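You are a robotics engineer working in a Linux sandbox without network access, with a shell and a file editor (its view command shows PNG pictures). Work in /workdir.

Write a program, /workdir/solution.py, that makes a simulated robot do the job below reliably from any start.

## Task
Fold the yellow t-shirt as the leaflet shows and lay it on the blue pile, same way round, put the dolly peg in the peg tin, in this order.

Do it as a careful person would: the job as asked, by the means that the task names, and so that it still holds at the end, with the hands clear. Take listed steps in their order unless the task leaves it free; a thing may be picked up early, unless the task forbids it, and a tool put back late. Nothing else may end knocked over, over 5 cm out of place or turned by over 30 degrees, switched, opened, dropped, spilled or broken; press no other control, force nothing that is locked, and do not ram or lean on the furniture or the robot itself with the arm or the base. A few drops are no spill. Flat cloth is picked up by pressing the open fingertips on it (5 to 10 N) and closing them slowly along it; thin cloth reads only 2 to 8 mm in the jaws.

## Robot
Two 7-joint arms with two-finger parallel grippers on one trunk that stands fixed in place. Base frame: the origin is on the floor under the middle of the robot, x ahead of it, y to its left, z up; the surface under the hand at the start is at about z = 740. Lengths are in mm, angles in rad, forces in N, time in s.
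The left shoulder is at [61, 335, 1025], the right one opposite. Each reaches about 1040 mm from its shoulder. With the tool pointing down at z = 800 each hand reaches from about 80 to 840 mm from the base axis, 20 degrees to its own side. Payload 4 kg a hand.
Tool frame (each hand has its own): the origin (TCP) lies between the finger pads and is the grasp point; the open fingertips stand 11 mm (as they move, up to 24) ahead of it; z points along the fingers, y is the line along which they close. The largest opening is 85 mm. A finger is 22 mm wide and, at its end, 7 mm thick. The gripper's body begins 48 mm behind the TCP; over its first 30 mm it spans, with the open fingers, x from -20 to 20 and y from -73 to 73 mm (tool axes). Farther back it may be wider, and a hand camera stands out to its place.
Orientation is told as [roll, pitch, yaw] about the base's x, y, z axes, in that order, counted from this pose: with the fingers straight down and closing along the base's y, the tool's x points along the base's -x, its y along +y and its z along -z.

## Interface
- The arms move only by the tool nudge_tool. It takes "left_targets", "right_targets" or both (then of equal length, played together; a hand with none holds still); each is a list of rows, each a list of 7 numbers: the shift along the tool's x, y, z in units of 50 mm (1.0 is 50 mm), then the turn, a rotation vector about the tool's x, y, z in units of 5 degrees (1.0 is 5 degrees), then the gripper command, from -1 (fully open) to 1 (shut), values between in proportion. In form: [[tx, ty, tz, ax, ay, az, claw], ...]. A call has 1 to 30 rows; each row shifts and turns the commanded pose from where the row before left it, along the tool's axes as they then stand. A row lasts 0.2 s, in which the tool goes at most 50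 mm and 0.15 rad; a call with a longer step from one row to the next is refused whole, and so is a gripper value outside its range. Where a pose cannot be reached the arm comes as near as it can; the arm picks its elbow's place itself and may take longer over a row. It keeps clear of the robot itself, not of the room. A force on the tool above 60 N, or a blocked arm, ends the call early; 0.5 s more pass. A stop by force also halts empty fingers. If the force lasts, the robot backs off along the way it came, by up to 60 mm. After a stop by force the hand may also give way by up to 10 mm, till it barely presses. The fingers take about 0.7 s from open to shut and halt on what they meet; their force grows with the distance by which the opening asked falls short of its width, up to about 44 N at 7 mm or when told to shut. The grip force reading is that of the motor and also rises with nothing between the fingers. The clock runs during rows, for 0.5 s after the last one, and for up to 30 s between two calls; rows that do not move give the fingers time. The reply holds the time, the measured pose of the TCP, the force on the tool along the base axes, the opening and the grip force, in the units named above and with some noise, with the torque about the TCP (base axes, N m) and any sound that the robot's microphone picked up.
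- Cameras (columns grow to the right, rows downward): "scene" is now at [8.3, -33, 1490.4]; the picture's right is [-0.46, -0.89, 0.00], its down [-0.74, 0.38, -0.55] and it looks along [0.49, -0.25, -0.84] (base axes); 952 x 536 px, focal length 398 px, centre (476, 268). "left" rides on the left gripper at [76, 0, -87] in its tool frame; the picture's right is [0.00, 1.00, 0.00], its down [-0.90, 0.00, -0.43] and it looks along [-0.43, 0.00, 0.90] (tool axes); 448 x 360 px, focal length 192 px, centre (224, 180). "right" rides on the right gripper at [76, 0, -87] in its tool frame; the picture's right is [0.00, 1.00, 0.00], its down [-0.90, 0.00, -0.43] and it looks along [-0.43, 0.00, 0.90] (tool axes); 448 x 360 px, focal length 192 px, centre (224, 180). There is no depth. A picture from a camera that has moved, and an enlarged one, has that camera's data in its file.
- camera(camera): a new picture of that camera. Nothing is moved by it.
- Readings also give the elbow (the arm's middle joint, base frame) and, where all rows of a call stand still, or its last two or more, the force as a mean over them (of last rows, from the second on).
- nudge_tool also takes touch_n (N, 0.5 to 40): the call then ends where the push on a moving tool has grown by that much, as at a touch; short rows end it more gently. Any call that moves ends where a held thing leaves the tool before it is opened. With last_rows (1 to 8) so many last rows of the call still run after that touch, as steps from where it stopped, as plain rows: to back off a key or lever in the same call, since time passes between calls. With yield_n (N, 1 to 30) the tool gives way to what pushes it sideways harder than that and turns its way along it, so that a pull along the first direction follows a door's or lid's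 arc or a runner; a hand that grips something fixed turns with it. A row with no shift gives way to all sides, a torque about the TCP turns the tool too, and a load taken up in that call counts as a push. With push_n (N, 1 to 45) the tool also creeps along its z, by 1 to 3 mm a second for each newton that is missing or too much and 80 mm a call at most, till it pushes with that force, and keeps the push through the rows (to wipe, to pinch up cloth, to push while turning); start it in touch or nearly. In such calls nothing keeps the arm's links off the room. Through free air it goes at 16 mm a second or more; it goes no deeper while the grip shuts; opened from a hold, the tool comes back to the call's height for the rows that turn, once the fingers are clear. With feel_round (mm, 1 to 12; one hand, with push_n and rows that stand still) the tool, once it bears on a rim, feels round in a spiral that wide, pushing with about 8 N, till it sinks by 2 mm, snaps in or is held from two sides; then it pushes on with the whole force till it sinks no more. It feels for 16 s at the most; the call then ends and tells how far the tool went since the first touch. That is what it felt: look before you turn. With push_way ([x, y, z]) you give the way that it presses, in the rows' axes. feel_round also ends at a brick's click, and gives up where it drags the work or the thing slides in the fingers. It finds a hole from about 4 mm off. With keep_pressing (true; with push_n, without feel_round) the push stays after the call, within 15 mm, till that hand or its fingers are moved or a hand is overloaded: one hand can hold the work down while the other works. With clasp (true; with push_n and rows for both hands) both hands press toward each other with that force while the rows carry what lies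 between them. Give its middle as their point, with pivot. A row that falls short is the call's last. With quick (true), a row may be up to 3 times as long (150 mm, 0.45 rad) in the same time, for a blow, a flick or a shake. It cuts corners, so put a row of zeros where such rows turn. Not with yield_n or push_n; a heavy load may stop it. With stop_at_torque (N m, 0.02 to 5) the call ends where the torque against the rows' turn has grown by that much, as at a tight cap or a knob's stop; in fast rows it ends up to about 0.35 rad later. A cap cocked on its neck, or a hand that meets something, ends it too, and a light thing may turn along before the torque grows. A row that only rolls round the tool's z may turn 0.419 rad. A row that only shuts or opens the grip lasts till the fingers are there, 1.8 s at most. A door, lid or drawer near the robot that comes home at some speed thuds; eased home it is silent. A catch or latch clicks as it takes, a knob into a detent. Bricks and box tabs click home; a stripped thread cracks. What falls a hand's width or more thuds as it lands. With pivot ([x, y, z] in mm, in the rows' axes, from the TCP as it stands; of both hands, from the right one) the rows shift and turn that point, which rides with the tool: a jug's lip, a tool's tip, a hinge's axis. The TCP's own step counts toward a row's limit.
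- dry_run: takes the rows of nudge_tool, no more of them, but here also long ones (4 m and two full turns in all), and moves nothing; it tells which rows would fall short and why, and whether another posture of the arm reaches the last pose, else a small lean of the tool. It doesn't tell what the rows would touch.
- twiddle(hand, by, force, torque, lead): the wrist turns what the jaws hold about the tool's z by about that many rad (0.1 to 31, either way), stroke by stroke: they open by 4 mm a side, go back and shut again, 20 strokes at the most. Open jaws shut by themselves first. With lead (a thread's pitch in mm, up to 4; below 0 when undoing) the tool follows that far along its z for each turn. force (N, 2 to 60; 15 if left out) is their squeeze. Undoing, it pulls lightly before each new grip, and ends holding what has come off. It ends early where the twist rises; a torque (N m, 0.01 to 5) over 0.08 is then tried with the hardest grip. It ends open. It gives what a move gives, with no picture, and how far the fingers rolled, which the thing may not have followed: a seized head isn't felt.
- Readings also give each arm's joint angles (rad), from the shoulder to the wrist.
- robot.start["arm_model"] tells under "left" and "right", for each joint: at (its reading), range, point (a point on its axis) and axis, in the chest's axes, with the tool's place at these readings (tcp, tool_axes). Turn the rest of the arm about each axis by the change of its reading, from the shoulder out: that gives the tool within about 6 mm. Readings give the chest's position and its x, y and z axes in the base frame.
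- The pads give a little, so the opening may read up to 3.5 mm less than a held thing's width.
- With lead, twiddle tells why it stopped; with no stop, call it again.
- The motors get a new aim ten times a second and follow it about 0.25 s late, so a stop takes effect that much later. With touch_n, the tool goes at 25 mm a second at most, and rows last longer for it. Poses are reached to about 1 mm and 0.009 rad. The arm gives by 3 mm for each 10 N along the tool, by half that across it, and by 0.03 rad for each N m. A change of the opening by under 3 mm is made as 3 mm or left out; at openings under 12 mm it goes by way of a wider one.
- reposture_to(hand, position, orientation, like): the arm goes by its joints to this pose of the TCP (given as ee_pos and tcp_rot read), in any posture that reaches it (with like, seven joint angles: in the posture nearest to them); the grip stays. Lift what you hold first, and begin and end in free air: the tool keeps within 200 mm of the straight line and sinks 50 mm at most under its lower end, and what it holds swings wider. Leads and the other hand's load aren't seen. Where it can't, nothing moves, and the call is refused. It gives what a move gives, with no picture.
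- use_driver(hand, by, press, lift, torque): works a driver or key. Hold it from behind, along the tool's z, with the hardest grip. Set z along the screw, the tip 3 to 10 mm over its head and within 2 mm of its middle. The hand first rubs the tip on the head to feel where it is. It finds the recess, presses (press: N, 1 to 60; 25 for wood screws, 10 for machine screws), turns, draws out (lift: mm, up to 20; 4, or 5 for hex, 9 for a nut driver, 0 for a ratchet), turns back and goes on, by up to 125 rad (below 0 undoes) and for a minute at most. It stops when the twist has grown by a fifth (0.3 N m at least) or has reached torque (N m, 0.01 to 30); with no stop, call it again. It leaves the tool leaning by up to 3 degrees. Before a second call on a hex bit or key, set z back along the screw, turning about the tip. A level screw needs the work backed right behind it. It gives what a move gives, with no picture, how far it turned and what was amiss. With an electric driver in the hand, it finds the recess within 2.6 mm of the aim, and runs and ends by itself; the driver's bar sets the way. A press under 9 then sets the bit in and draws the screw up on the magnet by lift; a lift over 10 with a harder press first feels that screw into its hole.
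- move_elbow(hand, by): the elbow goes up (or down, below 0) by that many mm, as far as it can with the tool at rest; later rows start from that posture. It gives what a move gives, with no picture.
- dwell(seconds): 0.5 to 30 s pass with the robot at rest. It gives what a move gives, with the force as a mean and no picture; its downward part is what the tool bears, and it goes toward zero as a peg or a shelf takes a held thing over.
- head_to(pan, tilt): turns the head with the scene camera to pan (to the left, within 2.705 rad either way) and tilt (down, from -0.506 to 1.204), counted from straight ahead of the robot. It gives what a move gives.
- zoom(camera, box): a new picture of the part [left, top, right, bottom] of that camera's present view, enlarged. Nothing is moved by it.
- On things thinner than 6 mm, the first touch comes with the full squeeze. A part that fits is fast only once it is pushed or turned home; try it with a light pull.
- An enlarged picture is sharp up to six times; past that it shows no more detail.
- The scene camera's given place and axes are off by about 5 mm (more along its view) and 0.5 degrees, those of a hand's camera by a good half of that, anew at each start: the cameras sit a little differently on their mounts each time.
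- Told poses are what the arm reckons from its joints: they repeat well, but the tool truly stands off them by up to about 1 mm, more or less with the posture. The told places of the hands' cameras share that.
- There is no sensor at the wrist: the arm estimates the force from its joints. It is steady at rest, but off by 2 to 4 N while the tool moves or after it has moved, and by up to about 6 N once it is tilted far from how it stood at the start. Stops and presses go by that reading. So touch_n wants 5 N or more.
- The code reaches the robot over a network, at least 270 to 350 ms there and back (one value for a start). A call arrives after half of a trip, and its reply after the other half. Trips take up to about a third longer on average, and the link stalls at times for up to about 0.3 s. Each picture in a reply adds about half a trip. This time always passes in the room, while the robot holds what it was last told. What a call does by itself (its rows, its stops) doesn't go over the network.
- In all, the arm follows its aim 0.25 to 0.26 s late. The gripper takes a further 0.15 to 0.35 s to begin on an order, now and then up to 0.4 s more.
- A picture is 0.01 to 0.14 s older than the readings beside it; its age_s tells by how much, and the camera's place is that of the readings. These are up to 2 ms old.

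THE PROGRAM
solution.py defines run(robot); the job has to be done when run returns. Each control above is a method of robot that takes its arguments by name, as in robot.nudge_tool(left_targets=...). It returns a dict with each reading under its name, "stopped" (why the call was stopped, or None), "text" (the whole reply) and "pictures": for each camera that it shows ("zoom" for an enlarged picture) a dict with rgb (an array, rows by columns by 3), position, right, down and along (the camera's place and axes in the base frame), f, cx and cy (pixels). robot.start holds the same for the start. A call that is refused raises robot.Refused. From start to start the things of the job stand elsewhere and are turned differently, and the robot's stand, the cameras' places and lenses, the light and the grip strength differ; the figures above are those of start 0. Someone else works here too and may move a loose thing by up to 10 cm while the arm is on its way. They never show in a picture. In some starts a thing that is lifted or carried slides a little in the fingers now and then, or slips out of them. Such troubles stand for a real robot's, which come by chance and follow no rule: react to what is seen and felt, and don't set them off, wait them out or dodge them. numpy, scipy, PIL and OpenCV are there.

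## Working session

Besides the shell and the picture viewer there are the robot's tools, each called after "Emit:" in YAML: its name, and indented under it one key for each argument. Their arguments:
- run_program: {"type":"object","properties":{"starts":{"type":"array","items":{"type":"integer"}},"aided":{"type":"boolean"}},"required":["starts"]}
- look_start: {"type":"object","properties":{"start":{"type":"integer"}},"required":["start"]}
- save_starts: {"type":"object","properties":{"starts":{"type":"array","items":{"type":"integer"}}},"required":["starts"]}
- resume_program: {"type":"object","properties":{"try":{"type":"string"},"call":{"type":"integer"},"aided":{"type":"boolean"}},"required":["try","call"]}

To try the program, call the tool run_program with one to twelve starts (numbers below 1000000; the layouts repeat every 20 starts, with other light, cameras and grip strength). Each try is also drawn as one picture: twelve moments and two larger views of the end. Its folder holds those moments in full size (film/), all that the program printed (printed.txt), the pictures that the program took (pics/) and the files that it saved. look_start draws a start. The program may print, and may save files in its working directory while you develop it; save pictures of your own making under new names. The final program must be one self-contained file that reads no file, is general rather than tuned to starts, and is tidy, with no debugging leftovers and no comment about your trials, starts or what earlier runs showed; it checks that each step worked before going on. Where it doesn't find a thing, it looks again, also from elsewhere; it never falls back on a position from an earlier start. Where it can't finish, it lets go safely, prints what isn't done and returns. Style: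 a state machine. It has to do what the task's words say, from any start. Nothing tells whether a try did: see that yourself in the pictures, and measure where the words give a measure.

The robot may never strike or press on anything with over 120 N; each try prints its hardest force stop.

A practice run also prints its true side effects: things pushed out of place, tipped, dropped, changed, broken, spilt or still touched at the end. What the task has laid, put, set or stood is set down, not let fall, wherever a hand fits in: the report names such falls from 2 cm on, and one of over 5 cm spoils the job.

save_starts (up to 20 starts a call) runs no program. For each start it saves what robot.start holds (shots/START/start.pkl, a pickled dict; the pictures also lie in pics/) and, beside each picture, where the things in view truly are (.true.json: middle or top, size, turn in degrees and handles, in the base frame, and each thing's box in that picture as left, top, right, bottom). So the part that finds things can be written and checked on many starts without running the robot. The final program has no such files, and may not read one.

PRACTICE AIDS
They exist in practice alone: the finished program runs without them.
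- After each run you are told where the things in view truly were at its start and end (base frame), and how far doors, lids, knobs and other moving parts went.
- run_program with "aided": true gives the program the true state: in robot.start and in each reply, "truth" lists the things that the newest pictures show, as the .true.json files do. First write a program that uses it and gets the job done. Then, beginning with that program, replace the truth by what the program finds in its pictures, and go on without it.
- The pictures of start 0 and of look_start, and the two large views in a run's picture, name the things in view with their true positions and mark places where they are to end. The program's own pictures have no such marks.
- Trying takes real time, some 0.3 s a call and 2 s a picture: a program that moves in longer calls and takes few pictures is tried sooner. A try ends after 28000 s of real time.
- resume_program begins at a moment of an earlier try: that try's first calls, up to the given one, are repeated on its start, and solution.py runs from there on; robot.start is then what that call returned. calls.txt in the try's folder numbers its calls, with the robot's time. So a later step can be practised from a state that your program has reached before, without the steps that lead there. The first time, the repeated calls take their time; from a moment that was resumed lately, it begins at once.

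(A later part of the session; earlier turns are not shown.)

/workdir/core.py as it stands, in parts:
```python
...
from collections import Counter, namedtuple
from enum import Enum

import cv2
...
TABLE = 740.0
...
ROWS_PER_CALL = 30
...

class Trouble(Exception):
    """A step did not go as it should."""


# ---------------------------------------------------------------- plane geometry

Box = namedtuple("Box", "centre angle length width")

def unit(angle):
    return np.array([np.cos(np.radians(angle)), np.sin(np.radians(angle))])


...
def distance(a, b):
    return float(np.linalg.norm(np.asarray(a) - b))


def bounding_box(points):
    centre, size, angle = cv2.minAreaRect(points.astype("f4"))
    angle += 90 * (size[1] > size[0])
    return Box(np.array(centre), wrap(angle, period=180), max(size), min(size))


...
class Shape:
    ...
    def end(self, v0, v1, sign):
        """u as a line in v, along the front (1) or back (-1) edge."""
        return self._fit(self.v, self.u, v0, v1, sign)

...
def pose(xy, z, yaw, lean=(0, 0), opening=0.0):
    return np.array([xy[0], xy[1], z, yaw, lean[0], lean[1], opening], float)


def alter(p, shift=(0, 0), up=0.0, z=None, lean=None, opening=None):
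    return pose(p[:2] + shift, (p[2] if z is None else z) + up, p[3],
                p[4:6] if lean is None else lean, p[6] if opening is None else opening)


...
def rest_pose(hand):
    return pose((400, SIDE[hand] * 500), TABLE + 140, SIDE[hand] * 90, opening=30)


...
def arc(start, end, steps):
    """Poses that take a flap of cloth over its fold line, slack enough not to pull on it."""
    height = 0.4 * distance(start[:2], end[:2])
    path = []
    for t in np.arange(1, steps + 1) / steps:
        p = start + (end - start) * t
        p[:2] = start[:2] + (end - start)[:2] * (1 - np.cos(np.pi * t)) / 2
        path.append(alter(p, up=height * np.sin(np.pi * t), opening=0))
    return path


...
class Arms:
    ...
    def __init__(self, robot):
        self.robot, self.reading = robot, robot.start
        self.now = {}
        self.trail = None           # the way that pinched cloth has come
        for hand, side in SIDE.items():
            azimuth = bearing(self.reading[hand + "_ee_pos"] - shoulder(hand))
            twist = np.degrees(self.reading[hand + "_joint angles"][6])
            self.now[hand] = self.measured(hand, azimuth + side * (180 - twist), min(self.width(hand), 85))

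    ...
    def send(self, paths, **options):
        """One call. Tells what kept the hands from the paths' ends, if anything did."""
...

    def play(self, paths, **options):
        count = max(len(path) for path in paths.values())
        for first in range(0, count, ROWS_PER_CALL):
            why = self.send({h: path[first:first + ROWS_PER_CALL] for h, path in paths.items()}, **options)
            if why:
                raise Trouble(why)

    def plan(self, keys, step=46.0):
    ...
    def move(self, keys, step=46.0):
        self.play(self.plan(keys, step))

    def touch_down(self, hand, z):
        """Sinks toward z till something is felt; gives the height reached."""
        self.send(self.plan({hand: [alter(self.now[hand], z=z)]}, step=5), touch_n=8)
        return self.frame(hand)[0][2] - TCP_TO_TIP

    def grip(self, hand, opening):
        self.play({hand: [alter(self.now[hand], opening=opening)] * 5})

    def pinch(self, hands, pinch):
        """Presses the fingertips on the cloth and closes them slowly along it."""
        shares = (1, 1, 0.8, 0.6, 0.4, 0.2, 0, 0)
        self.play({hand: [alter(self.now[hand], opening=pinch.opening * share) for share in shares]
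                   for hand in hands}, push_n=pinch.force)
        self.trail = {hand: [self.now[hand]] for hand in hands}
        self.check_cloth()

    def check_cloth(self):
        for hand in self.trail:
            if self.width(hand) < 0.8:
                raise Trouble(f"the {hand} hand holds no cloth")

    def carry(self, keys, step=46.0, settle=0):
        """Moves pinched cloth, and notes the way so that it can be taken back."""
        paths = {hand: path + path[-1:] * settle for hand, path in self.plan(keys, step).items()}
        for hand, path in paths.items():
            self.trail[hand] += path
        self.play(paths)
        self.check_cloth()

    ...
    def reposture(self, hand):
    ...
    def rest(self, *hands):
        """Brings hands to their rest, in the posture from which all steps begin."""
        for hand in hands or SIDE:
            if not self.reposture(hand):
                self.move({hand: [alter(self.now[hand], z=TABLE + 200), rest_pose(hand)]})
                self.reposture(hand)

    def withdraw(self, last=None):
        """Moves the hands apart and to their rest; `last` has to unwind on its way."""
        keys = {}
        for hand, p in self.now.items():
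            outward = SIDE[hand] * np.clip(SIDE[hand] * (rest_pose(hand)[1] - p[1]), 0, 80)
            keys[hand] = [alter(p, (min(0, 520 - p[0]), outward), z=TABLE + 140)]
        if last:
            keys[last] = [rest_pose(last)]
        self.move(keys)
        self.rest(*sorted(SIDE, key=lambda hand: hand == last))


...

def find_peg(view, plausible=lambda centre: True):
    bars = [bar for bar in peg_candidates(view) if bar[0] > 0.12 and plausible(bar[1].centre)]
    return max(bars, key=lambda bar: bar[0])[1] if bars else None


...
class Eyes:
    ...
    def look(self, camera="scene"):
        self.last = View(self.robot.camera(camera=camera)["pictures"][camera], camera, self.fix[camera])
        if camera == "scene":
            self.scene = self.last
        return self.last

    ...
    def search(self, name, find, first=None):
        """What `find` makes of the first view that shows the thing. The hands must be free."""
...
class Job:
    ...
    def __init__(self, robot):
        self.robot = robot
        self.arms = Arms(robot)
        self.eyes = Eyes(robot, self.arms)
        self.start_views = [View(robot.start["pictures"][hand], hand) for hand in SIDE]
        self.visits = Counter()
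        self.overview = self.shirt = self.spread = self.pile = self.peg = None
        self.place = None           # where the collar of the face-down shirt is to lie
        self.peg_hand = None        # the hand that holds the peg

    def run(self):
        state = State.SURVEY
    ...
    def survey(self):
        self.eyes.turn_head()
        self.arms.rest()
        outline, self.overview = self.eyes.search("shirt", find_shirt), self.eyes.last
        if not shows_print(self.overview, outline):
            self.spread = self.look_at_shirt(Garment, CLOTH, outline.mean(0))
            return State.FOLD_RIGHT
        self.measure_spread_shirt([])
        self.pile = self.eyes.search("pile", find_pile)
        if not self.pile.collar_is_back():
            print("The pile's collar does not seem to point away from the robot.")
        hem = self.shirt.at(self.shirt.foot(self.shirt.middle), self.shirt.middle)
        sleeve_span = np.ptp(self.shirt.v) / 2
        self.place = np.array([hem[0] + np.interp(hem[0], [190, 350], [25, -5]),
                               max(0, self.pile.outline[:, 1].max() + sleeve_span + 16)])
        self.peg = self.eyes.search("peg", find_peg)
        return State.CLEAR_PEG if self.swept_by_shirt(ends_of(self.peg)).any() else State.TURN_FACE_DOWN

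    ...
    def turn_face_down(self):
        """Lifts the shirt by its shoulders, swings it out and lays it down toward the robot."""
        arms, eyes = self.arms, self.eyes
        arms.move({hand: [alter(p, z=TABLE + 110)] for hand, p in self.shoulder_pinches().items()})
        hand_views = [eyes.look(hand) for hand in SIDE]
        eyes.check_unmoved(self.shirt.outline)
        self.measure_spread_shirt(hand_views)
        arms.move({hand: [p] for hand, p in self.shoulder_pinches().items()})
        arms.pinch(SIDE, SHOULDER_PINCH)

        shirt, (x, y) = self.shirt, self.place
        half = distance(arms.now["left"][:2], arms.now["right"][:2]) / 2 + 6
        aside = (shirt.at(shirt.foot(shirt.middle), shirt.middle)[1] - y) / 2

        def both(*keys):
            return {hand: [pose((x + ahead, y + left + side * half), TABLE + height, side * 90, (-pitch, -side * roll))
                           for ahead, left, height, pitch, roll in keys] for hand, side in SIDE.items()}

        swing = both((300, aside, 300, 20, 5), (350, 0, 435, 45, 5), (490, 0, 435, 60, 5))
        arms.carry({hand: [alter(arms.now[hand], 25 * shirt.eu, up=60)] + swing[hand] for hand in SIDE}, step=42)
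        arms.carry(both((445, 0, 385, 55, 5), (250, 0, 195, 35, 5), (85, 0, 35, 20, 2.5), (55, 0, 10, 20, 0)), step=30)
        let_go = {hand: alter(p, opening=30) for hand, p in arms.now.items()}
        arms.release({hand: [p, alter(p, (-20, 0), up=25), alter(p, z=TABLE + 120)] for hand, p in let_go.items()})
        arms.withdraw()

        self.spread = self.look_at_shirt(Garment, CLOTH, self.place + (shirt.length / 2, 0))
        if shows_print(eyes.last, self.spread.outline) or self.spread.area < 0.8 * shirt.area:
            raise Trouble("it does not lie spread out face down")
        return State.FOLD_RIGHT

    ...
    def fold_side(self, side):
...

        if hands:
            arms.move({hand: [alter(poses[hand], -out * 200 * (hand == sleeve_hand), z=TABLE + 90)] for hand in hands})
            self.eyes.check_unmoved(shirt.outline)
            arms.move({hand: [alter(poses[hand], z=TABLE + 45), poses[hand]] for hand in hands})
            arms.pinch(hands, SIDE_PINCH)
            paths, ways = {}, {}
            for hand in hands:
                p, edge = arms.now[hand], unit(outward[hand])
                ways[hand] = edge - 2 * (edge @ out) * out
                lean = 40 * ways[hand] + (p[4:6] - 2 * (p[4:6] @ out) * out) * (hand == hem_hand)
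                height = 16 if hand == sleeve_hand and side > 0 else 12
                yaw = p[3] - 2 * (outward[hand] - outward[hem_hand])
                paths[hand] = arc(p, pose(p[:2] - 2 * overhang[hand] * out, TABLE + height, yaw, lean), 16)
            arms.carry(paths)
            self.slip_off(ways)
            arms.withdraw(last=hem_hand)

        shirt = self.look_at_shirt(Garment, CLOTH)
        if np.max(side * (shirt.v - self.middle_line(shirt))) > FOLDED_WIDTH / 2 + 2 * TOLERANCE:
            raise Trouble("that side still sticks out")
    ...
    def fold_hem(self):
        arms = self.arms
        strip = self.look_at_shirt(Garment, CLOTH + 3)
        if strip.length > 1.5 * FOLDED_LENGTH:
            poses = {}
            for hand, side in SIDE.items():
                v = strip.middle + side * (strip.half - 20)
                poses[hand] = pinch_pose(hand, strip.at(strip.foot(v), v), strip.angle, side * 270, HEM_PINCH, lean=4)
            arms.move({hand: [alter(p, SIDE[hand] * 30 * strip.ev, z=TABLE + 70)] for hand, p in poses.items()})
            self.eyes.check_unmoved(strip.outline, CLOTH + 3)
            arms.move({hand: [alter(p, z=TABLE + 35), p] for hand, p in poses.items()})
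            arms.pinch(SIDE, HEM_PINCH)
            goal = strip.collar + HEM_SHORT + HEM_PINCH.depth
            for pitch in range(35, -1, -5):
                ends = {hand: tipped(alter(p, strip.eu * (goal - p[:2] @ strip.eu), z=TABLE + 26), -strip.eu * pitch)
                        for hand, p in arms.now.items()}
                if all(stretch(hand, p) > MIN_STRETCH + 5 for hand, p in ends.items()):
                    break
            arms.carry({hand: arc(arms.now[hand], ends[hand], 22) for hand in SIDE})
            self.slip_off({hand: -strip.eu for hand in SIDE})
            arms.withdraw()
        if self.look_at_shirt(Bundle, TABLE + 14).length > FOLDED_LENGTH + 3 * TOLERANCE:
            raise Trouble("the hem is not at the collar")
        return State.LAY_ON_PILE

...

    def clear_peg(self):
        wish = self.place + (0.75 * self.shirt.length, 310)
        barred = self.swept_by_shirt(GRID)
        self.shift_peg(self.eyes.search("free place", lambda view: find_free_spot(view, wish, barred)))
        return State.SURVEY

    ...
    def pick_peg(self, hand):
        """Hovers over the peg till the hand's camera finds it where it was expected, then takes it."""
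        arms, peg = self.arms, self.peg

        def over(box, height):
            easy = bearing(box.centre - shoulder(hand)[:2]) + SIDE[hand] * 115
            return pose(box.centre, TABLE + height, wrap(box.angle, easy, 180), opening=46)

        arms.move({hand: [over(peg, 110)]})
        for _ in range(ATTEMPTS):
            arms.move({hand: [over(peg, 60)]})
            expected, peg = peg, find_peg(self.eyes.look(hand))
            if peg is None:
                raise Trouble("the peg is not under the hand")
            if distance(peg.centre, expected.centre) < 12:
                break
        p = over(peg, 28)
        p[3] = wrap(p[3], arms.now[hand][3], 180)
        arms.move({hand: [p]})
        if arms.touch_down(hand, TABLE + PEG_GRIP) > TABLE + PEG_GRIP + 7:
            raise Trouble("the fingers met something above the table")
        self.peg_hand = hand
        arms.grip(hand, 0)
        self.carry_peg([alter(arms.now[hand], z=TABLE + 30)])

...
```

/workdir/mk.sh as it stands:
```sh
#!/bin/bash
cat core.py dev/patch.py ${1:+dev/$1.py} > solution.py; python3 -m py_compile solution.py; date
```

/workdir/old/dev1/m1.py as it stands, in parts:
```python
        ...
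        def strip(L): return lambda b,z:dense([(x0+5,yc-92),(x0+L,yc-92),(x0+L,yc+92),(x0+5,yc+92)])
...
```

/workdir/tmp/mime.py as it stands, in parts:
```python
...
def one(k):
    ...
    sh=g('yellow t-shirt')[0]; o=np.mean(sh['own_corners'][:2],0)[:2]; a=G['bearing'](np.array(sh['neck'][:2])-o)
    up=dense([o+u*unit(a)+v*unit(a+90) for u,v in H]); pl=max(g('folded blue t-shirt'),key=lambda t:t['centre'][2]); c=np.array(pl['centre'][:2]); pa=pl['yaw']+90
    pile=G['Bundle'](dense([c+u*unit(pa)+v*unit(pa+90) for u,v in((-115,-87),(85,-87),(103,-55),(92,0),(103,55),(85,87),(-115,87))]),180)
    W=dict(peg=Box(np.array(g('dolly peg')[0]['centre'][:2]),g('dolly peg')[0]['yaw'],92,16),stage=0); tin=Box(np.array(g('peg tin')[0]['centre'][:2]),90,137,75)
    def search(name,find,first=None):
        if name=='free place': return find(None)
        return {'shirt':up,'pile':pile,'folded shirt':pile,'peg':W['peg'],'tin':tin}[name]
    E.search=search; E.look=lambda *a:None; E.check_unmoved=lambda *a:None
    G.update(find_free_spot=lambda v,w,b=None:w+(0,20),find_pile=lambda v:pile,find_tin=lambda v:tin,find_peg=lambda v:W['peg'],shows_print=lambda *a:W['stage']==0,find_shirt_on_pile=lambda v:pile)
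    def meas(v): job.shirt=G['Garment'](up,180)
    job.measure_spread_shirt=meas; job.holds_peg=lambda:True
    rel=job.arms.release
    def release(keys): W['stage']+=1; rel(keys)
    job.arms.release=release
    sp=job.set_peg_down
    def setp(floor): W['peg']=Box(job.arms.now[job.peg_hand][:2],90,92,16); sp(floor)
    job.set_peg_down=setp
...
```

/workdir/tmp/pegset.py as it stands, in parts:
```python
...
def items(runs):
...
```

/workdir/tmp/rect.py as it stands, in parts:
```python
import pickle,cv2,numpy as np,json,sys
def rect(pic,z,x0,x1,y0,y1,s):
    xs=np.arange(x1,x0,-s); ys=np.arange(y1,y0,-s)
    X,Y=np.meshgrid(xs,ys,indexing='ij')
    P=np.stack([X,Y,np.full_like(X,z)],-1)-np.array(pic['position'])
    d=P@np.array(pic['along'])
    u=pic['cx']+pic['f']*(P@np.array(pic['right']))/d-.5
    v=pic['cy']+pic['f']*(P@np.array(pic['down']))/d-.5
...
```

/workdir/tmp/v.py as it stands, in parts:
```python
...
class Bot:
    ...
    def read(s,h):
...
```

```bash
cd /workdir && python3 - <<'E'
s=open('core.py').read()
def rep(a,b,n=1):
    global s
    assert s.count(a)==n,(a,s.count(a)); s=s.replace(a,b)
rep('''    def play(self, paths, **options):
        count = max(len(path) for path in paths.values())
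        for first in range(0, count, ROWS_PER_CALL):
            why = self.send({h: path[first:first + ROWS_PER_CALL] for h, path in paths.items()}, **options)
            if why:
                raise Trouble(why)
''','''    def play(self, paths, **options):
        count = max(len(path) for path in paths.values())
        for first in range(0, count, ROWS_PER_CALL):
            why = self.send({h: path[first:first + ROWS_PER_CALL] for h, path in paths.items()}, **options)
            if why:
                raise Trouble(why) if self.reading["stopped"] else FellShort(why)
''')
rep('''class Trouble(Exception):
    """A step did not go as it should."""
''','''class Trouble(Exception):
    """A step did not go as it should."""


class FellShort(Trouble):
    """An arm could not reach a pose."""
''')
rep('''    def touch_down(self, hand, z):''','''    def move_roughly(self, keys):
        """For empty hands that only have to get away: each goes as far as its arm allows."""
        try:
            self.move(keys)
        except FellShort:
            for hand, poses in keys.items():
                with suppress(FellShort):
                    self.move({hand: [alter(self.now[hand], z=poses[-1][2], opening=poses[-1][6])]})

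    def touch_down(self, hand, z):''')
rep('from enum import Enum\n','from contextlib import suppress\nfrom enum import Enum\n')
rep('''        """Presses the fingertips on the cloth and closes them slowly along it."""''','''        """Presses the fingertips on the cloth, closes them slowly along it and eases off the table."""''')
rep('''        self.trail = {hand: [self.now[hand]] for hand in hands}
        self.check_cloth()
''','''        self.trail = {hand: [self.now[hand]] for hand in hands}
        self.carry({hand: [alter(self.now[hand], up=9)] for hand in hands})
''')
rep('''        self.trail = None
        self.move(keys)
''','''        self.trail = None
        self.move_roughly(keys)
''')
rep('''                self.move({hand: [alter(self.now[hand], z=TABLE + 200), rest_pose(hand)]})
                self.reposture(hand)
''','''                self.move_roughly({hand: [alter(self.now[hand], z=TABLE + 200), rest_pose(hand)]})
                if not self.reposture(hand):
                    raise Trouble(f"the {hand} arm does not get to its rest")
''')
rep('''            keys[last] = [rest_pose(last)]
        self.move(keys)
''','''            keys[last] = [rest_pose(last)]
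        self.move_roughly(keys)
''')
rep("height = 0.4 * distance(start[:2], end[:2])","height = 0.38 * distance(start[:2], end[:2])")
rep("25 * shirt.eu, up=60)]","25 * shirt.eu, up=50)]")
rep('''                p, edge = arms.now[hand], unit(outward[hand])
                ways[hand] = edge - 2 * (edge @ out) * out
                lean = 40 * ways[hand] + (p[4:6] - 2 * (p[4:6] @ out) * out) * (hand == hem_hand)
                height = 16 if hand == sleeve_hand and side > 0 else 12
''','''                p = poses[hand]
                ways[hand] = mirrored(unit(outward[hand]), out)
                if hand == hem_hand:
                    lean, height = 40 * ways[hand] + mirrored(p[4:6], out), 14
                else:
                    # Close to the trunk, a stronger lean would bring the elbow against the neck.
                    lean = np.interp(p[0], [300, 440], [19, 35]) * ways[hand] - 10 * out
                    height = 16 if side > 0 else 12
''')
rep('''def bounding_box(points):''','''def mirrored(vector, normal):
    return vector - 2 * (vector @ normal) * normal


def bounding_box(points):''')
rep('''z=TABLE + 26), -strip.eu * pitch)
                        for hand, p in arms.now.items()}''','''z=TABLE + 24), -strip.eu * pitch)
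                        for hand, p in poses.items()}''')
rep("arc(arms.now[hand], ends[hand], 22)","arc(poses[hand], ends[hand], 22)")
# peg
rep('''        self.peg_hand = None        # the hand that holds the peg
''','''        self.peg_hand = None        # the hand that holds the peg
        self.no_peg_at = []         # places where a closer look showed no peg
''')
rep('''self.peg = self.eyes.search("peg", find_peg)''','''self.peg = self.search_peg()''',2)
rep('''    def clear_peg(self):''','''    def search_peg(self):
        def plausible(centre):
            return all(distance(centre, place) > 30 for place in self.no_peg_at)

        return self.eyes.search("peg", lambda view: find_peg(view, plausible))

    def clear_peg(self):''')
rep('''            expected, peg = peg, find_peg(self.eyes.look(hand))
            if peg is None:
                raise''','''            expected = peg
            peg = find_peg(self.eyes.look(hand), lambda centre: distance(centre, expected.centre) < 130)
            if peg is None:
                self.no_peg_at = self.no_peg_at[-1:] + [expected.centre]
                raise''')
rep('''        self.peg_hand = hand
        arms.grip(hand, 0)''','''        self.peg_hand, self.no_peg_at = hand, []
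        arms.grip(hand, 0)''')
rep("def find_peg(view, plausible=lambda centre: True):","def find_peg(view, plausible):")
open('core.py','w').write(s)
E
sed -i 's/find_peg=lambda v:W/find_peg=lambda v,p:W/' tmp/mime.py; ./mk.sh; python3 tmp/mime.py | cut -c1-220; cat tmp/pegset.py | head -30
```

```text
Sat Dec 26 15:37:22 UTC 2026
 0 t233 CgLgLgLgPgPn [(86, carry<turn_face_down), (86, move_roughly<release<release)] j6 -0.9/-0.9 jmax 2.87 [pitch 20,10 roll 35/15]
 1 t202 LgLgLgPgPn [(71, carry<fold_hem), (71, carry<pinch<fold_hem)] j6 -0.8/-0.7 jmax 2.83 [pitch 15,10 roll 35/15]
 2 t232 CgLgLgLgPgPn [(71, carry<fold_hem), (71, fold_hem)] j6 -0.6/-0.7 jmax 2.75 [pitch 15,0 roll 30/20]
 3 t205 LgLgLgPgPn [(84, carry<fold_side<fold_left), (84, carry<fold_side<fold_right)] j6 -1.0/-1.0 jmax 2.74 [pitch 40,10 roll 45/15]
 4 t232 CgLgLgLgPgPn [(71, carry<fold_hem), (71, fold_hem)] j6 -0.7/-0.7 jmax 2.63 [pitch 20,10 roll 40/30]
 5 t233 CgLgLgLgPgPn [(80, carry<turn_face_down), (80, move_roughly<release<release)] j6 -0.9/-0.9 jmax 2.68 [pitch 40,10 roll 35/15]
 6 t231 CgLgLgLgPgPn [(67, carry<fold_side<fold_left), (71, carry<fold_hem)] j6 -0.6/-0.5 jmax 2.74 [pitch 15,-10 roll 20/30]
 7 t202 LgLgLgPgPn [(92, carry<turn_face_down), (93, carry<fold_hem)] j6 -0.8/-0.9 jmax 2.70 [pitch 15,10 roll 25/30]
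 8 t201 LgLgLgPgPn [(71, carry<fold_hem), (71, fold_hem)] j6 -0.7/-0.6 jmax 2.65 [pitch 15,10 roll 25/25]
 9 t232 CgLgLgLgPgPn [(71, carry<fold_hem), (71, carry<pinch<fold_hem)] j6 -0.8/-0.8 jmax 2.61 [pitch 30,10 roll 30/15]
10 t201 LgLgLgPgPn [(91, carry<fold_side<fold_left), (92, carry<turn_face_down)] j6 -0.9/-0.9 jmax 2.77 [pitch 15,10 roll 30/15]
11 t231 CgLgLgLgPgPn [(91, carry<turn_face_down), (92, carry<fold_side<fold_left)] j6 -1.0/-1.0 jmax 2.71 [pitch 15,10 roll 35/15]
12 t201 LgLgLgPgPn [(59, carry<lay_on_pile), (59, move_roughly<release<release)] j6 -0.6/-0.7 jmax 2.73 [pitch 15,10 roll 20/30]
13 t230 CgLgLgLgPgPn [(71, carry<fold_hem), (71, fold_hem)] j6 -0.5/-0.5 jmax 2.67 [pitch 15,10 roll 20/20]
14 t235 CgLgLgLgPgPn [(94, carry<lay_on_pile), (94, carry<pinch<lay_on_pile)] j6 -1.0/-0.9 jmax 2.71 [pitch 50,10 roll 50/15]
15 t202 LgLgLgPgPn [(34, move_roughly<release<release), (42, carry<lay_on_pile)] j6 -0.6/-0.7 jmax 2.77 [pitch 15,10 roll 20/15]
16 t202 LgLgLgPgPn [(71, carry<fold_hem), (71, fold_hem)] j6 -0.7/-0.7 jmax 2.59 [pitch 30,10 roll 40/15]
17 t201 LgLgLgPgPn [(71, carry<fold_hem), (71, fold_hem)] j6 -0.6/-0.6 jmax 2.70 [pitch 15,10 roll 30/25]
18 t201 LgLgLgPgPn [(70, move_roughly<release<release), (71, carry<fold_hem)] j6 -0.8/-0.8 jmax 2.63 [pitch 15,10 roll 25/25]
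19 t202 LgLgLgPgPn [(71, carry<fold_hem), (71, carry<pinch<fold_hem)] j6 -0.8/-0.8 jmax 2.62 [pitch 15,10 roll 30/15]
import sys,glob,re,json,pickle,runpy,numpy as np,cv2,os
from multiprocessing import Pool
cv2.setNumThreads(1)
G=runpy.run_path('/workdir/core.py'); globals().update({k:v for k,v in G.items() if k[0]!='_'})
def load(f):
    p=json.load(open(f[:-4]+'.json')); p['rgb']=cv2.imread(f)[:,:,::-1].copy(); return p
def items(runs):
    out=[]
    for run in runs:
        for d in sorted(glob.glob(f'/workdir/runs/{run}_start*')):
            k=int(d.split('start')[1]); T=json.load(open(f'/workdir/shots/{k%20}/pics/000_scene.true.json'))['things']
            P=[t['centre'] for t in T if t['name']=='dolly peg']+[eval(x)['centre'] for x in re.findall(r"TRUTH (\{'name': 'dolly.*)",open(d+'/log.txt').read())]
            P=np.unique(np.array(P),axis=0)
            out+=[(f,P) for f in sorted(glob.glob(d+'/pics/*.png')) if 'zoom' not in f]
    return out
def cands(a):
    f,P=a; C=peg_candidates(View(load(f),'x')); T=[c for c in C if np.linalg.norm(P[:,:2]-c[1].centre,axis=1).min()<25]
    return f[14:],max([c[0] for c in T],default=0),max([(c[0],*c[1].centre) for c in C if not any(c is t for t in T)],default=(0,))
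if __name__=='__main__':
    with Pool(os.cpu_count()) as p: R=p.map(cands,items(sys.argv[1:]),4)
    np.set_printoptions(precision=2,suppress=True,linewidth=150)
    for cam in('scene','left','right'):
        A=np.array([t for f,t,_ in R if cam in f and t]); print(cam,len(A),np.percentile(A,[0,1,3,10,50,100]))
    print([(f,round(t,2)) for f,t,_ in sorted(R,key=lambda r:r[1]) if 0<t<.24][:20])
    for f,t,c in sorted(R,key=lambda r:-r[2][0])[:8]: print(f,round(t,2),np.array(c))
```

```bash
cd /workdir && python3 - <<'E'
s=open('core.py').read()
def rep(a,b,n=1):
    global s
    assert s.count(a)==n,(a,s.count(a)); s=s.replace(a,b)
rep('''        def plausible(centre):
            return all(distance(centre, place) > 30 for place in self.no_peg_at)

        return self.eyes.search("peg", lambda view: find_peg(view, plausible))
''','''        def plausible(centre):
            return all(distance(centre, place) > 30 for place in self.no_peg_at)

        try:
            return self.eyes.search("peg", lambda view: find_peg(view, plausible))
        except Trouble:
            self.no_peg_at.clear()
            raise
''')
rep("self.no_peg_at = self.no_peg_at[-1:] + [expected.centre]","self.no_peg_at.append(expected.centre)")
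open('core.py','w').write(s)
E
./mk.sh; python3 tmp/pegset.py 013
```

```text
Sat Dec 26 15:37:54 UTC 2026
scene 297 [0.08 0.19 0.25 0.31 0.42 0.61]
left 45 [0.04 0.14 0.28 0.33 0.52 0.68]
right 8 [0.35 0.36 0.38 0.44 0.65 0.72]
[('013_start55/pics/009_left.png', np.float64(0.04)), ('013_start42/pics/095_scene.png', np.float64(0.08)), ('013_start51/pics/095_scene.png', np.float64(0.09)), ('013_start45/pics/098_scene.png', np.float64(0.11)), ('013_start55/pics/109_scene.png', np.float64(0.19)), ('013_start55/pics/116_scene.png', np.float64(0.2)), ('013_start55/pics/117_scene.png', np.float64(0.2)), ('013_start55/pics/111_scene.png', np.float64(0.2)), ('013_start55/pics/118_scene.png', np.float64(0.21)), ('013_start55/pics/114_scene.png', np.float64(0.23))]
013_start43/pics/010_right.png 0 [   0.21  700.57 -385.18]
013_start44/pics/033_right.png 0 [   0.2   592.6  -334.93]
013_start46/pics/033_right.png 0 [   0.19  614.   -293.02]
013_start52/pics/128_right.png 0 [   0.17  514.89 -310.28]
013_start52/pics/104_right.png 0 [   0.17  517.92 -305.9 ]
013_start52/pics/117_right.png 0 [   0.17  515.9  -307.3 ]
013_start46/pics/067_scene.png 0.45 [  0.15 790.19 263.8 ]
013_start54/pics/033_right.png 0 [   0.15  410.68 -454.62]
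```

Emit:
run_program:
  starts: [61,66,67,68,70,71,72,74,76,77,78,79]
  aided: true

```text
start 61: the program ran to its end; ended at 318 s after 143 calls; force stops 0; side effects: none; picture: runs/015_start61/film.png
truly, at the start (base frame, mm): yellow t-shirt middle [472.0, 58.0, 742.0], its own corners (two of the hem, then the upper outer ends) [[228.0, 205.0, 742.0], [255.0, -127.0, 742.0], [607.0, -184.0, 743.0], [565.0, 319.0, 743.0]], the middle of its top edge [674.0, 75.0, 742.0], 100% lying open; dolly peg middle [427.0, 313.0, 748.0], turned -19.0 degrees; peg tin top [565.0, -400.0, 744.0], turned -90.0 degrees; peg tin middle [565.0, -400.0, 757.0], turned -90.0 degrees; folded blue t-shirt middle [383.0, -426.0, 771.0], turned -89.0 degrees; folded blue t-shirt middle [382.0, -423.0, 750.0], turned -92.0 degrees; leaflet middle [805.0, -50.0, 873.0], turned -93.0 degrees
truly, at the end (base frame, mm): yellow t-shirt middle [372.0, -418.0, 795.0], its own corners (two of the hem, then the upper outer ends) [[459.0, -382.0, 788.0], [449.0, -453.0, 792.0], [404.0, -361.0, 803.0], [414.0, -446.0, 789.0]], the middle of its top edge [483.0, -406.0, 783.0], 27% lying open; dolly peg middle [566.0, -400.0, 752.0], turned -90.0 degrees; peg tin top [565.0, -400.0, 744.0], turned -90.0 degrees; folded blue t-shirt middle [383.0, -426.0, 771.0], turned -89.0 degrees; folded blue t-shirt middle [382.0, -423.0, 750.0], turned -92.0 degrees; peg tin middle [565.0, -400.0, 757.0], turned -90.0 degrees

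start 66: the program ran to its end; ended at 302 s after 127 calls; force stops 0; side effects: none; picture: runs/015_start66/film.png
truly, at the start (base frame, mm): yellow t-shirt middle [469.0, 37.0, 742.0], its own corners (two of the hem, then the upper outer ends) [[238.0, 204.0, 742.0], [237.0, -129.0, 742.0], [583.0, -216.0, 743.0], [585.0, 289.0, 743.0]], the middle of its top edge [672.0, 36.0, 742.0], 100% lying open; dolly peg middle [291.0, 329.0, 748.0], turned -128.0 degrees; peg tin top [565.0, -350.0, 744.0], turned -90.0 degrees; folded blue t-shirt middle [339.0, -274.0, 771.0], turned -93.0 degrees; folded blue t-shirt middle [337.0, -273.0, 750.0], turned -95.0 degrees; peg tin middle [565.0, -350.0, 757.0], turned -90.0 degrees; leaflet middle [819.0, -48.0, 873.0], turned -90.0 degrees
truly, at the end (base frame, mm): yellow t-shirt middle [329.0, -272.0, 796.0], its own corners (two of the hem, then the upper outer ends) [[418.0, -230.0, 786.0], [401.0, -310.0, 792.0], [380.0, -222.0, 806.0], [352.0, -321.0, 794.0]], the middle of its top edge [439.0, -285.0, 783.0], 27% lying open; dolly peg middle [565.0, -348.0, 752.0], turned -90.0 degrees; peg tin top [565.0, -350.0, 744.0], turned -90.0 degrees; folded blue t-shirt middle [339.0, -274.0, 771.0], turned -93.0 degrees; peg tin middle [565.0, -350.0, 757.0], turned -90.0 degrees; folded blue t-shirt middle [337.0, -273.0, 750.0], turned -95.0 degrees

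start 67: the program ran to its end; ended at 280 s after 108 calls; force stops 0; side effects: none; picture: runs/015_start67/film.png
truly, at the start (base frame, mm): yellow t-shirt middle [530.0, 24.0, 742.0], its own corners (two of the hem, then the upper outer ends) [[307.0, 202.0, 742.0], [291.0, -131.0, 742.0], [633.0, -233.0, 743.0], [657.0, 271.0, 743.0]], the middle of its top edge [733.0, 15.0, 742.0], 100% lying open; dolly peg middle [452.0, 417.0, 748.0], turned 168.0 degrees; peg tin top [615.0, -400.0, 744.0], turned -90.0 degrees; folded blue t-shirt middle [388.0, -339.0, 771.0], turned -93.0 degrees; folded blue t-shirt middle [386.0, -339.0, 750.0], turned -96.0 degrees; peg tin middle [615.0, -400.0, 757.0], turned -90.0 degrees; leaflet middle [861.0, -151.0, 873.0], turned -86.0 degrees
truly, at the end (base frame, mm): yellow t-shirt middle [375.0, -339.0, 797.0], its own corners (two of the hem, then the upper outer ends) [[457.0, -311.0, 787.0], [433.0, -377.0, 797.0], [393.0, -319.0, 805.0], [406.0, -384.0, 806.0]], the middle of its top edge [488.0, -346.0, 783.0], 26% lying open; dolly peg middle [616.0, -400.0, 752.0], turned 90.0 degrees; peg tin top [615.0, -400.0, 744.0], turned -90.0 degrees; folded blue t-shirt middle [388.0, -339.0, 771.0], turned -93.0 degrees; folded blue t-shirt middle [386.0, -339.0, 750.0], turned -96.0 degrees; peg tin middle [615.0, -400.0, 757.0], turned -90.0 degrees

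start 68: the program ran to its end; ended at 141 s after 68 calls; force stops 0; side effects: none; picture: runs/015_start68/film.png
truly, at the start (base frame, mm): yellow t-shirt middle [439.0, 69.0, 742.0], its own corners (two of the hem, then the upper outer ends) [[212.0, 242.0, 742.0], [203.0, -91.0, 742.0], [547.0, -187.0, 743.0], [561.0, 318.0, 743.0]], the middle of its top edge [642.0, 63.0, 742.0], 100% lying open; dolly peg middle [435.0, 383.0, 748.0], turned -42.0 degrees; peg tin top [565.0, -350.0, 744.0], turned -90.0 degrees; peg tin middle [565.0, -350.0, 757.0], turned -90.0 degrees; folded blue t-shirt middle [378.0, -365.0, 771.0], turned -92.0 degrees; folded blue t-shirt middle [377.0, -363.0, 750.0], turned -94.0 degrees; leaflet middle [811.0, 17.0, 873.0], turned -89.0 degrees
truly, at the end (base frame, mm): yellow t-shirt middle [416.0, 6.0, 749.0], its own corners (two of the hem, then the upper outer ends) [[625.0, 34.0, 756.0], [631.0, 12.0, 757.0], [314.0, 44.0, 759.0], [312.0, -47.0, 756.0]], the middle of its top edge [233.0, 11.0, 742.0], 44% lying open; dolly peg middle [435.0, 383.0, 748.0], turned -42.0 degrees; peg tin top [565.0, -350.0, 744.0], turned -90.0 degrees; folded blue t-shirt middle [378.0, -365.0, 771.0], turned -92.0 degrees; folded blue t-shirt middle [377.0, -363.0, 750.0], turned -94.0 degrees; peg tin middle [565.0, -350.0, 757.0], turned -90.0 degrees

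start 70: the program ran to its end; ended at 288 s after 109 calls; force stops 0; side effects: none; picture: runs/015_start70/film.png
truly, at the start (base frame, mm): yellow t-shirt middle [544.0, 108.0, 742.0], its own corners (two of the hem, then the upper outer ends) [[321.0, 287.0, 742.0], [304.0, -46.0, 742.0], [646.0, -149.0, 743.0], [672.0, 355.0, 743.0]], the middle of its top edge [747.0, 98.0, 742.0], 100% lying open; dolly peg middle [463.0, 516.0, 748.0], turned 80.0 degrees; peg tin top [665.0, -350.0, 744.0], turned -90.0 degrees; folded blue t-shirt middle [437.0, -332.0, 771.0], turned -89.0 degrees; folded blue t-shirt middle [436.0, -329.0, 750.0], turned -92.0 degrees; peg tin middle [665.0, -350.0, 757.0], turned -90.0 degrees
truly, at the end (base frame, mm): yellow t-shirt middle [422.0, -331.0, 796.0], its own corners (two of the hem, then the upper outer ends) [[506.0, -278.0, 785.0], [486.0, -360.0, 797.0], [466.0, -281.0, 807.0], [479.0, -372.0, 797.0]], the middle of its top edge [534.0, -339.0, 783.0], 28% lying open; dolly peg middle [665.0, -351.0, 752.0], turned 90.0 degrees; peg tin top [664.0, -350.0, 744.0], turned -90.0 degrees; folded blue t-shirt middle [437.0, -332.0, 771.0], turned -89.0 degrees; folded blue t-shirt middle [436.0, -329.0, 750.0], turned -92.0 degrees; peg tin middle [664.0, -350.0, 757.0], turned -90.0 degrees

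start 71: the program ran to its end; ended at 420 s after 203 calls; force stops 0; side effects: none; picture: runs/015_start71/film.png
truly, at the start (base frame, mm): yellow t-shirt middle [555.0, -24.0, 742.0], its own corners (two of the hem, then the upper outer ends) [[299.0, 102.0, 742.0], [354.0, -226.0, 742.0], [709.0, -254.0, 743.0], [627.0, 243.0, 743.0]], the middle of its top edge [755.0, 9.0, 742.0], 100% lying open; dolly peg middle [468.0, 286.0, 748.0], turned -115.0 degrees; peg tin top [665.0, -450.0, 744.0], turned -90.0 degrees; folded blue t-shirt middle [473.0, -412.0, 771.0], turned -78.0 degrees; folded blue t-shirt middle [472.0, -403.0, 750.0], turned -81.0 degrees; peg tin middle [665.0, -450.0, 757.0], turned -90.0 degrees
truly, at the end (base frame, mm): yellow t-shirt middle [461.0, -417.0, 796.0], its own corners (two of the hem, then the upper outer ends) [[538.0, -366.0, 791.0], [542.0, -424.0, 795.0], [479.0, -364.0, 801.0], [502.0, -459.0, 797.0]], the middle of its top edge [567.0, -403.0, 783.0], 26% lying open; dolly peg middle [667.0, -449.0, 752.0], turned -90.0 degrees; peg tin top [665.0, -450.0, 744.0], turned -90.0 degrees; folded blue t-shirt middle [473.0, -412.0, 771.0], turned -78.0 degrees; folded blue t-shirt middle [472.0, -403.0, 750.0], turned -81.0 degrees; peg tin middle [665.0, -450.0, 757.0], turned -90.0 degrees

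start 72: the program ran to its end; ended at 271 s after 108 calls; force stops 0; side effects: none; picture: runs/015_start72/film.png
truly, at the start (base frame, mm): yellow t-shirt middle [436.0, -6.0, 742.0], its own corners (two of the hem, then the upper outer ends) [[206.0, 163.0, 742.0], [203.0, -170.0, 742.0], [548.0, -260.0, 743.0], [554.0, 245.0, 743.0]], the middle of its top edge [639.0, -8.0, 742.0], 100% lying open; dolly peg middle [317.0, 403.0, 748.0], turned 119.0 degrees; peg tin top [565.0, -400.0, 744.0], turned -90.0 degrees; folded blue t-shirt middle [334.0, -346.0, 771.0], turned -88.0 degrees; peg tin middle [565.0, -400.0, 757.0], turned -90.0 degrees; folded blue t-shirt middle [333.0, -342.0, 750.0], turned -90.0 degrees; leaflet middle [808.0, -13.0, 873.0], turned -89.0 degrees
truly, at the end (base frame, mm): yellow t-shirt middle [321.0, -348.0, 796.0], its own corners (two of the hem, then the upper outer ends) [[403.0, -298.0, 787.0], [386.0, -374.0, 799.0], [377.0, -311.0, 800.0], [348.0, -352.0, 786.0]], the middle of its top edge [428.0, -354.0, 783.0], 27% lying open; dolly peg middle [564.0, -398.0, 752.0], turned 90.0 degrees; peg tin top [565.0, -400.0, 744.0], turned -90.0 degrees; folded blue t-shirt middle [334.0, -346.0, 771.0], turned -88.0 degrees; folded blue t-shirt middle [333.0, -342.0, 750.0], turned -90.0 degrees; peg tin middle [565.0, -400.0, 757.0], turned -90.0 degrees

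start 74: the program ran to its end; ended at 333 s after 134 calls; force stops 0; side effects: none; picture: runs/015_start74/film.png
truly, at the start (base frame, mm): yellow t-shirt middle [549.0, -119.0, 742.0], its own corners (two of the hem, then the upper outer ends) [[338.0, 73.0, 742.0], [300.0, -257.0, 742.0], [634.0, -383.0, 743.0], [692.0, 119.0, 743.0]], the middle of its top edge [751.0, -142.0, 742.0], 100% lying open; dolly peg middle [383.0, 164.0, 748.0], turned 134.0 degrees; peg tin top [665.0, -550.0, 744.0], turned -90.0 degrees; folded blue t-shirt middle [439.0, -575.0, 771.0], turned -88.0 degrees; folded blue t-shirt middle [437.0, -571.0, 750.0], turned -91.0 degrees; peg tin middle [665.0, -550.0, 757.0], turned -90.0 degrees
truly, at the end (base frame, mm): yellow t-shirt middle [434.0, -578.0, 793.0], its own corners (two of the hem, then the upper outer ends) [[524.0, -496.0, 786.0], [517.0, -624.0, 791.0], [484.0, -545.0, 796.0], [480.0, -605.0, 791.0]], the middle of its top edge [546.0, -604.0, 783.0], 30% lying open; dolly peg middle [667.0, -550.0, 752.0], turned 90.0 degrees; peg tin top [665.0, -550.0, 744.0], turned -90.0 degrees; folded blue t-shirt middle [438.0, -575.0, 771.0], turned -88.0 degrees; folded blue t-shirt middle [437.0, -571.0, 750.0], turned -91.0 degrees; peg tin middle [665.0, -550.0, 757.0], turned -90.0 degrees

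start 76: the program ran to its end; ended at 296 s after 109 calls; force stops 0; side effects: none; picture: runs/015_start76/film.png
truly, at the start (base frame, mm): yellow t-shirt middle [458.0, -29.0, 742.0], its own corners (two of the hem, then the upper outer ends) [[220.0, 128.0, 742.0], [234.0, -205.0, 742.0], [583.0, -276.0, 743.0], [562.0, 228.0, 743.0]], the middle of its top edge [661.0, -20.0, 742.0], 100% lying open; dolly peg middle [390.0, 320.0, 748.0], turned 38.0 degrees; peg tin top [565.0, -450.0, 744.0], turned -90.0 degrees; peg tin middle [565.0, -450.0, 757.0], turned -90.0 degrees; folded blue t-shirt middle [367.0, -467.0, 771.0], turned -101.0 degrees; folded blue t-shirt middle [365.0, -467.0, 750.0], turned -104.0 degrees; leaflet middle [802.0, -49.0, 873.0], turned -89.0 degrees
truly, at the end (base frame, mm): yellow t-shirt middle [353.0, -466.0, 795.0], its own corners (two of the hem, then the upper outer ends) [[427.0, -456.0, 789.0], [420.0, -534.0, 785.0], [415.0, -434.0, 810.0], [387.0, -501.0, 792.0]], the middle of its top edge [459.0, -504.0, 783.0], 28% lying open; dolly peg middle [565.0, -449.0, 752.0], turned 90.0 degrees; peg tin top [565.0, -450.0, 744.0], turned -90.0 degrees; folded blue t-shirt middle [366.0, -467.0, 771.0], turned -101.0 degrees; folded blue t-shirt middle [365.0, -467.0, 750.0], turned -104.0 degrees; peg tin middle [565.0, -450.0, 757.0], turned -90.0 degrees

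start 77: the program ran to its end; ended at 292 s after 108 calls; force stops 0; side effects: none; picture: runs/015_start77/film.png
truly, at the start (base frame, mm): yellow t-shirt middle [420.0, 73.0, 742.0], its own corners (two of the hem, then the upper outer ends) [[189.0, 240.0, 742.0], [188.0, -93.0, 742.0], [534.0, -180.0, 743.0], [536.0, 325.0, 743.0]], the middle of its top edge [623.0, 72.0, 742.0], 100% lying open; dolly peg middle [327.0, 361.0, 748.0], turned 110.0 degrees; peg tin top [565.0, -350.0, 744.0], turned -90.0 degrees; peg tin middle [565.0, -350.0, 757.0], turned -90.0 degrees; leaflet middle [824.0, 8.0, 873.0], turned -88.0 degrees; folded blue t-shirt middle [352.0, -393.0, 771.0], turned -94.0 degrees; folded blue t-shirt middle [350.0, -394.0, 750.0], turned -97.0 degrees
truly, at the end (base frame, mm): yellow t-shirt middle [333.0, -391.0, 795.0], its own corners (two of the hem, then the upper outer ends) [[417.0, -353.0, 787.0], [398.0, -437.0, 788.0], [361.0, -348.0, 798.0], [362.0, -446.0, 804.0]], the middle of its top edge [445.0, -402.0, 783.0], 27% lying open; dolly peg middle [567.0, -351.0, 752.0], turned 89.0 degrees; peg tin top [564.0, -350.0, 744.0], turned -90.0 degrees; folded blue t-shirt middle [351.0, -393.0, 771.0], turned -94.0 degrees; folded blue t-shirt middle [350.0, -394.0, 750.0], turned -97.0 degrees; peg tin middle [564.0, -350.0, 757.0], turned -90.0 degrees

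start 78: the program ran to its end; ended at 291 s after 109 calls; force stops 0; side effects: none; picture: runs/015_start78/film.png
truly, at the start (base frame, mm): yellow t-shirt middle [497.0, -7.0, 742.0], its own corners (two of the hem, then the upper outer ends) [[266.0, 160.0, 742.0], [266.0, -173.0, 742.0], [612.0, -259.0, 743.0], [612.0, 245.0, 743.0]], the middle of its top edge [700.0, -7.0, 742.0], 100% lying open; dolly peg middle [459.0, 395.0, 748.0], turned -46.0 degrees; peg tin top [615.0, -400.0, 744.0], turned -90.0 degrees; folded blue t-shirt middle [380.0, -356.0, 771.0], turned -90.0 degrees; folded blue t-shirt middle [379.0, -354.0, 750.0], turned -93.0 degrees; peg tin middle [615.0, -400.0, 757.0], turned -90.0 degrees; leaflet middle [879.0, 8.0, 873.0], turned -90.0 degrees
truly, at the end (base frame, mm): yellow t-shirt middle [367.0, -355.0, 795.0], its own corners (two of the hem, then the upper outer ends) [[440.0, -304.0, 793.0], [440.0, -377.0, 798.0], [400.0, -314.0, 796.0], [414.0, -400.0, 790.0]], the middle of its top edge [475.0, -376.0, 783.0], 28% lying open; dolly peg middle [615.0, -401.0, 752.0], turned -90.0 degrees; peg tin top [615.0, -400.0, 744.0], turned -90.0 degrees; folded blue t-shirt middle [380.0, -356.0, 771.0], turned -90.0 degrees; folded blue t-shirt middle [379.0, -354.0, 750.0], turned -93.0 degrees; peg tin middle [615.0, -400.0, 757.0], turned -90.0 degrees

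start 79: the program ran to its end; ended at 291 s after 108 calls; force stops 0; side effects: none; picture: runs/015_start79/film.png
truly, at the start (base frame, mm): yellow t-shirt middle [483.0, 37.0, 742.0], its own corners (two of the hem, then the upper outer ends) [[252.0, 203.0, 742.0], [252.0, -130.0, 742.0], [598.0, -216.0, 743.0], [598.0, 289.0, 743.0]], the middle of its top edge [686.0, 37.0, 742.0], 100% lying open; dolly peg middle [495.0, 409.0, 748.0], turned 167.0 degrees; peg tin top [615.0, -400.0, 744.0], turned -90.0 degrees; folded blue t-shirt middle [388.0, -406.0, 771.0], turned -88.0 degrees; folded blue t-shirt middle [386.0, -402.0, 750.0], turned -91.0 degrees; peg tin middle [615.0, -400.0, 757.0], turned -90.0 degrees
truly, at the end (base frame, mm): yellow t-shirt middle [377.0, -414.0, 797.0], its own corners (two of the hem, then the upper outer ends) [[470.0, -364.0, 785.0], [450.0, -443.0, 787.0], [423.0, -367.0, 807.0], [408.0, -472.0, 801.0]], the middle of its top edge [486.0, -418.0, 783.0], 26% lying open; dolly peg middle [615.0, -400.0, 752.0], turned 90.0 degrees; peg tin top [615.0, -400.0, 744.0], turned -90.0 degrees; folded blue t-shirt middle [387.0, -406.0, 771.0], turned -88.0 degrees; folded blue t-shirt middle [386.0, -402.0, 750.0], turned -91.0 degrees; peg tin middle [615.0, -400.0, 757.0], turned -90.0 degrees
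```

```bash
cd /workdir && python3 tmp/ev.py 015 | cut -c1-220; python3 tmp/top.py 015 1900 1.15 i=-1
```

```text
61 flat 324,437 strip L100,89 R82,83 bun 177x228 | -109,-76 107,-58 85,105 -109,79 neck 100,18 top 816
       4 x SEARCH with_hands_raised
       4 x SEARCH with_head_turned
66 flat 327,431 strip L99,93 R75,74 bun 171x224 | -108,-75 97,-94 100,84 -108,80 neck 100,-5 top 818
67 flat 323,439 strip L99,92 R82,81 bun 177x229 | -104,-74 94,-90 101,88 -102,84 neck 100,-1 top 822
68 flat 327,440 strip L128,80 R42,82 | 261,315 225,470 -152,455 -157,294 neck -158,370 top 776
       4 x Could not fold its left side in: that side still sticks out
       1 x Not done: fold its left side in; fold its hem up to the collar; turn it over onto the pile; check that it lies square on the pile; find the peg; bring the peg within reac
70 flat 327,438 strip L99,89 R81,74 bun 177x230 | -116,-69 89,-98 88,91 -111,81 neck 95,-8 top 817
71 flat 327,436 strip L88,84 R80,75 bun 170x228 | -111,-81 99,-85 89,86 -111,74 neck 93,-10 top 820
       4 x SEARCH with_hands_raised
       4 x SEARCH with_head_turned
       4 x SEARCH with_hand_cameras
72 flat 324,436 strip L89,95 R92,80 bun 187x224 | -105,-79 86,-99 95,77 -102,91 neck 93,-11 top 817
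74 flat 325,436 strip L87,92 R97,85 bun 187x226 | -113,-80 91,-109 103,87 -90,91 neck 105,-32 top 817
       2 x SEARCH with_hands_raised
76 flat 326,441 strip L95,90 R89,83 bun 178x230 | -112,-67 89,-108 93,85 -110,82 neck 98,-18 top 818
77 flat 325,437 strip L91,86 R78,79 bun 171x228 | -115,-77 85,-91 90,85 -115,85 neck 93,-2 top 819
78 flat 326,435 strip L95,84 R83,81 bun 173x224 | -111,-77 87,-103 99,79 -105,82 neck 95,-20 top 814
79 flat 327,437 strip L93,84 R75,72 bun 168x229 | -106,-78 82,-108 100,72 -103,79 neck 97,-15 top 820
```

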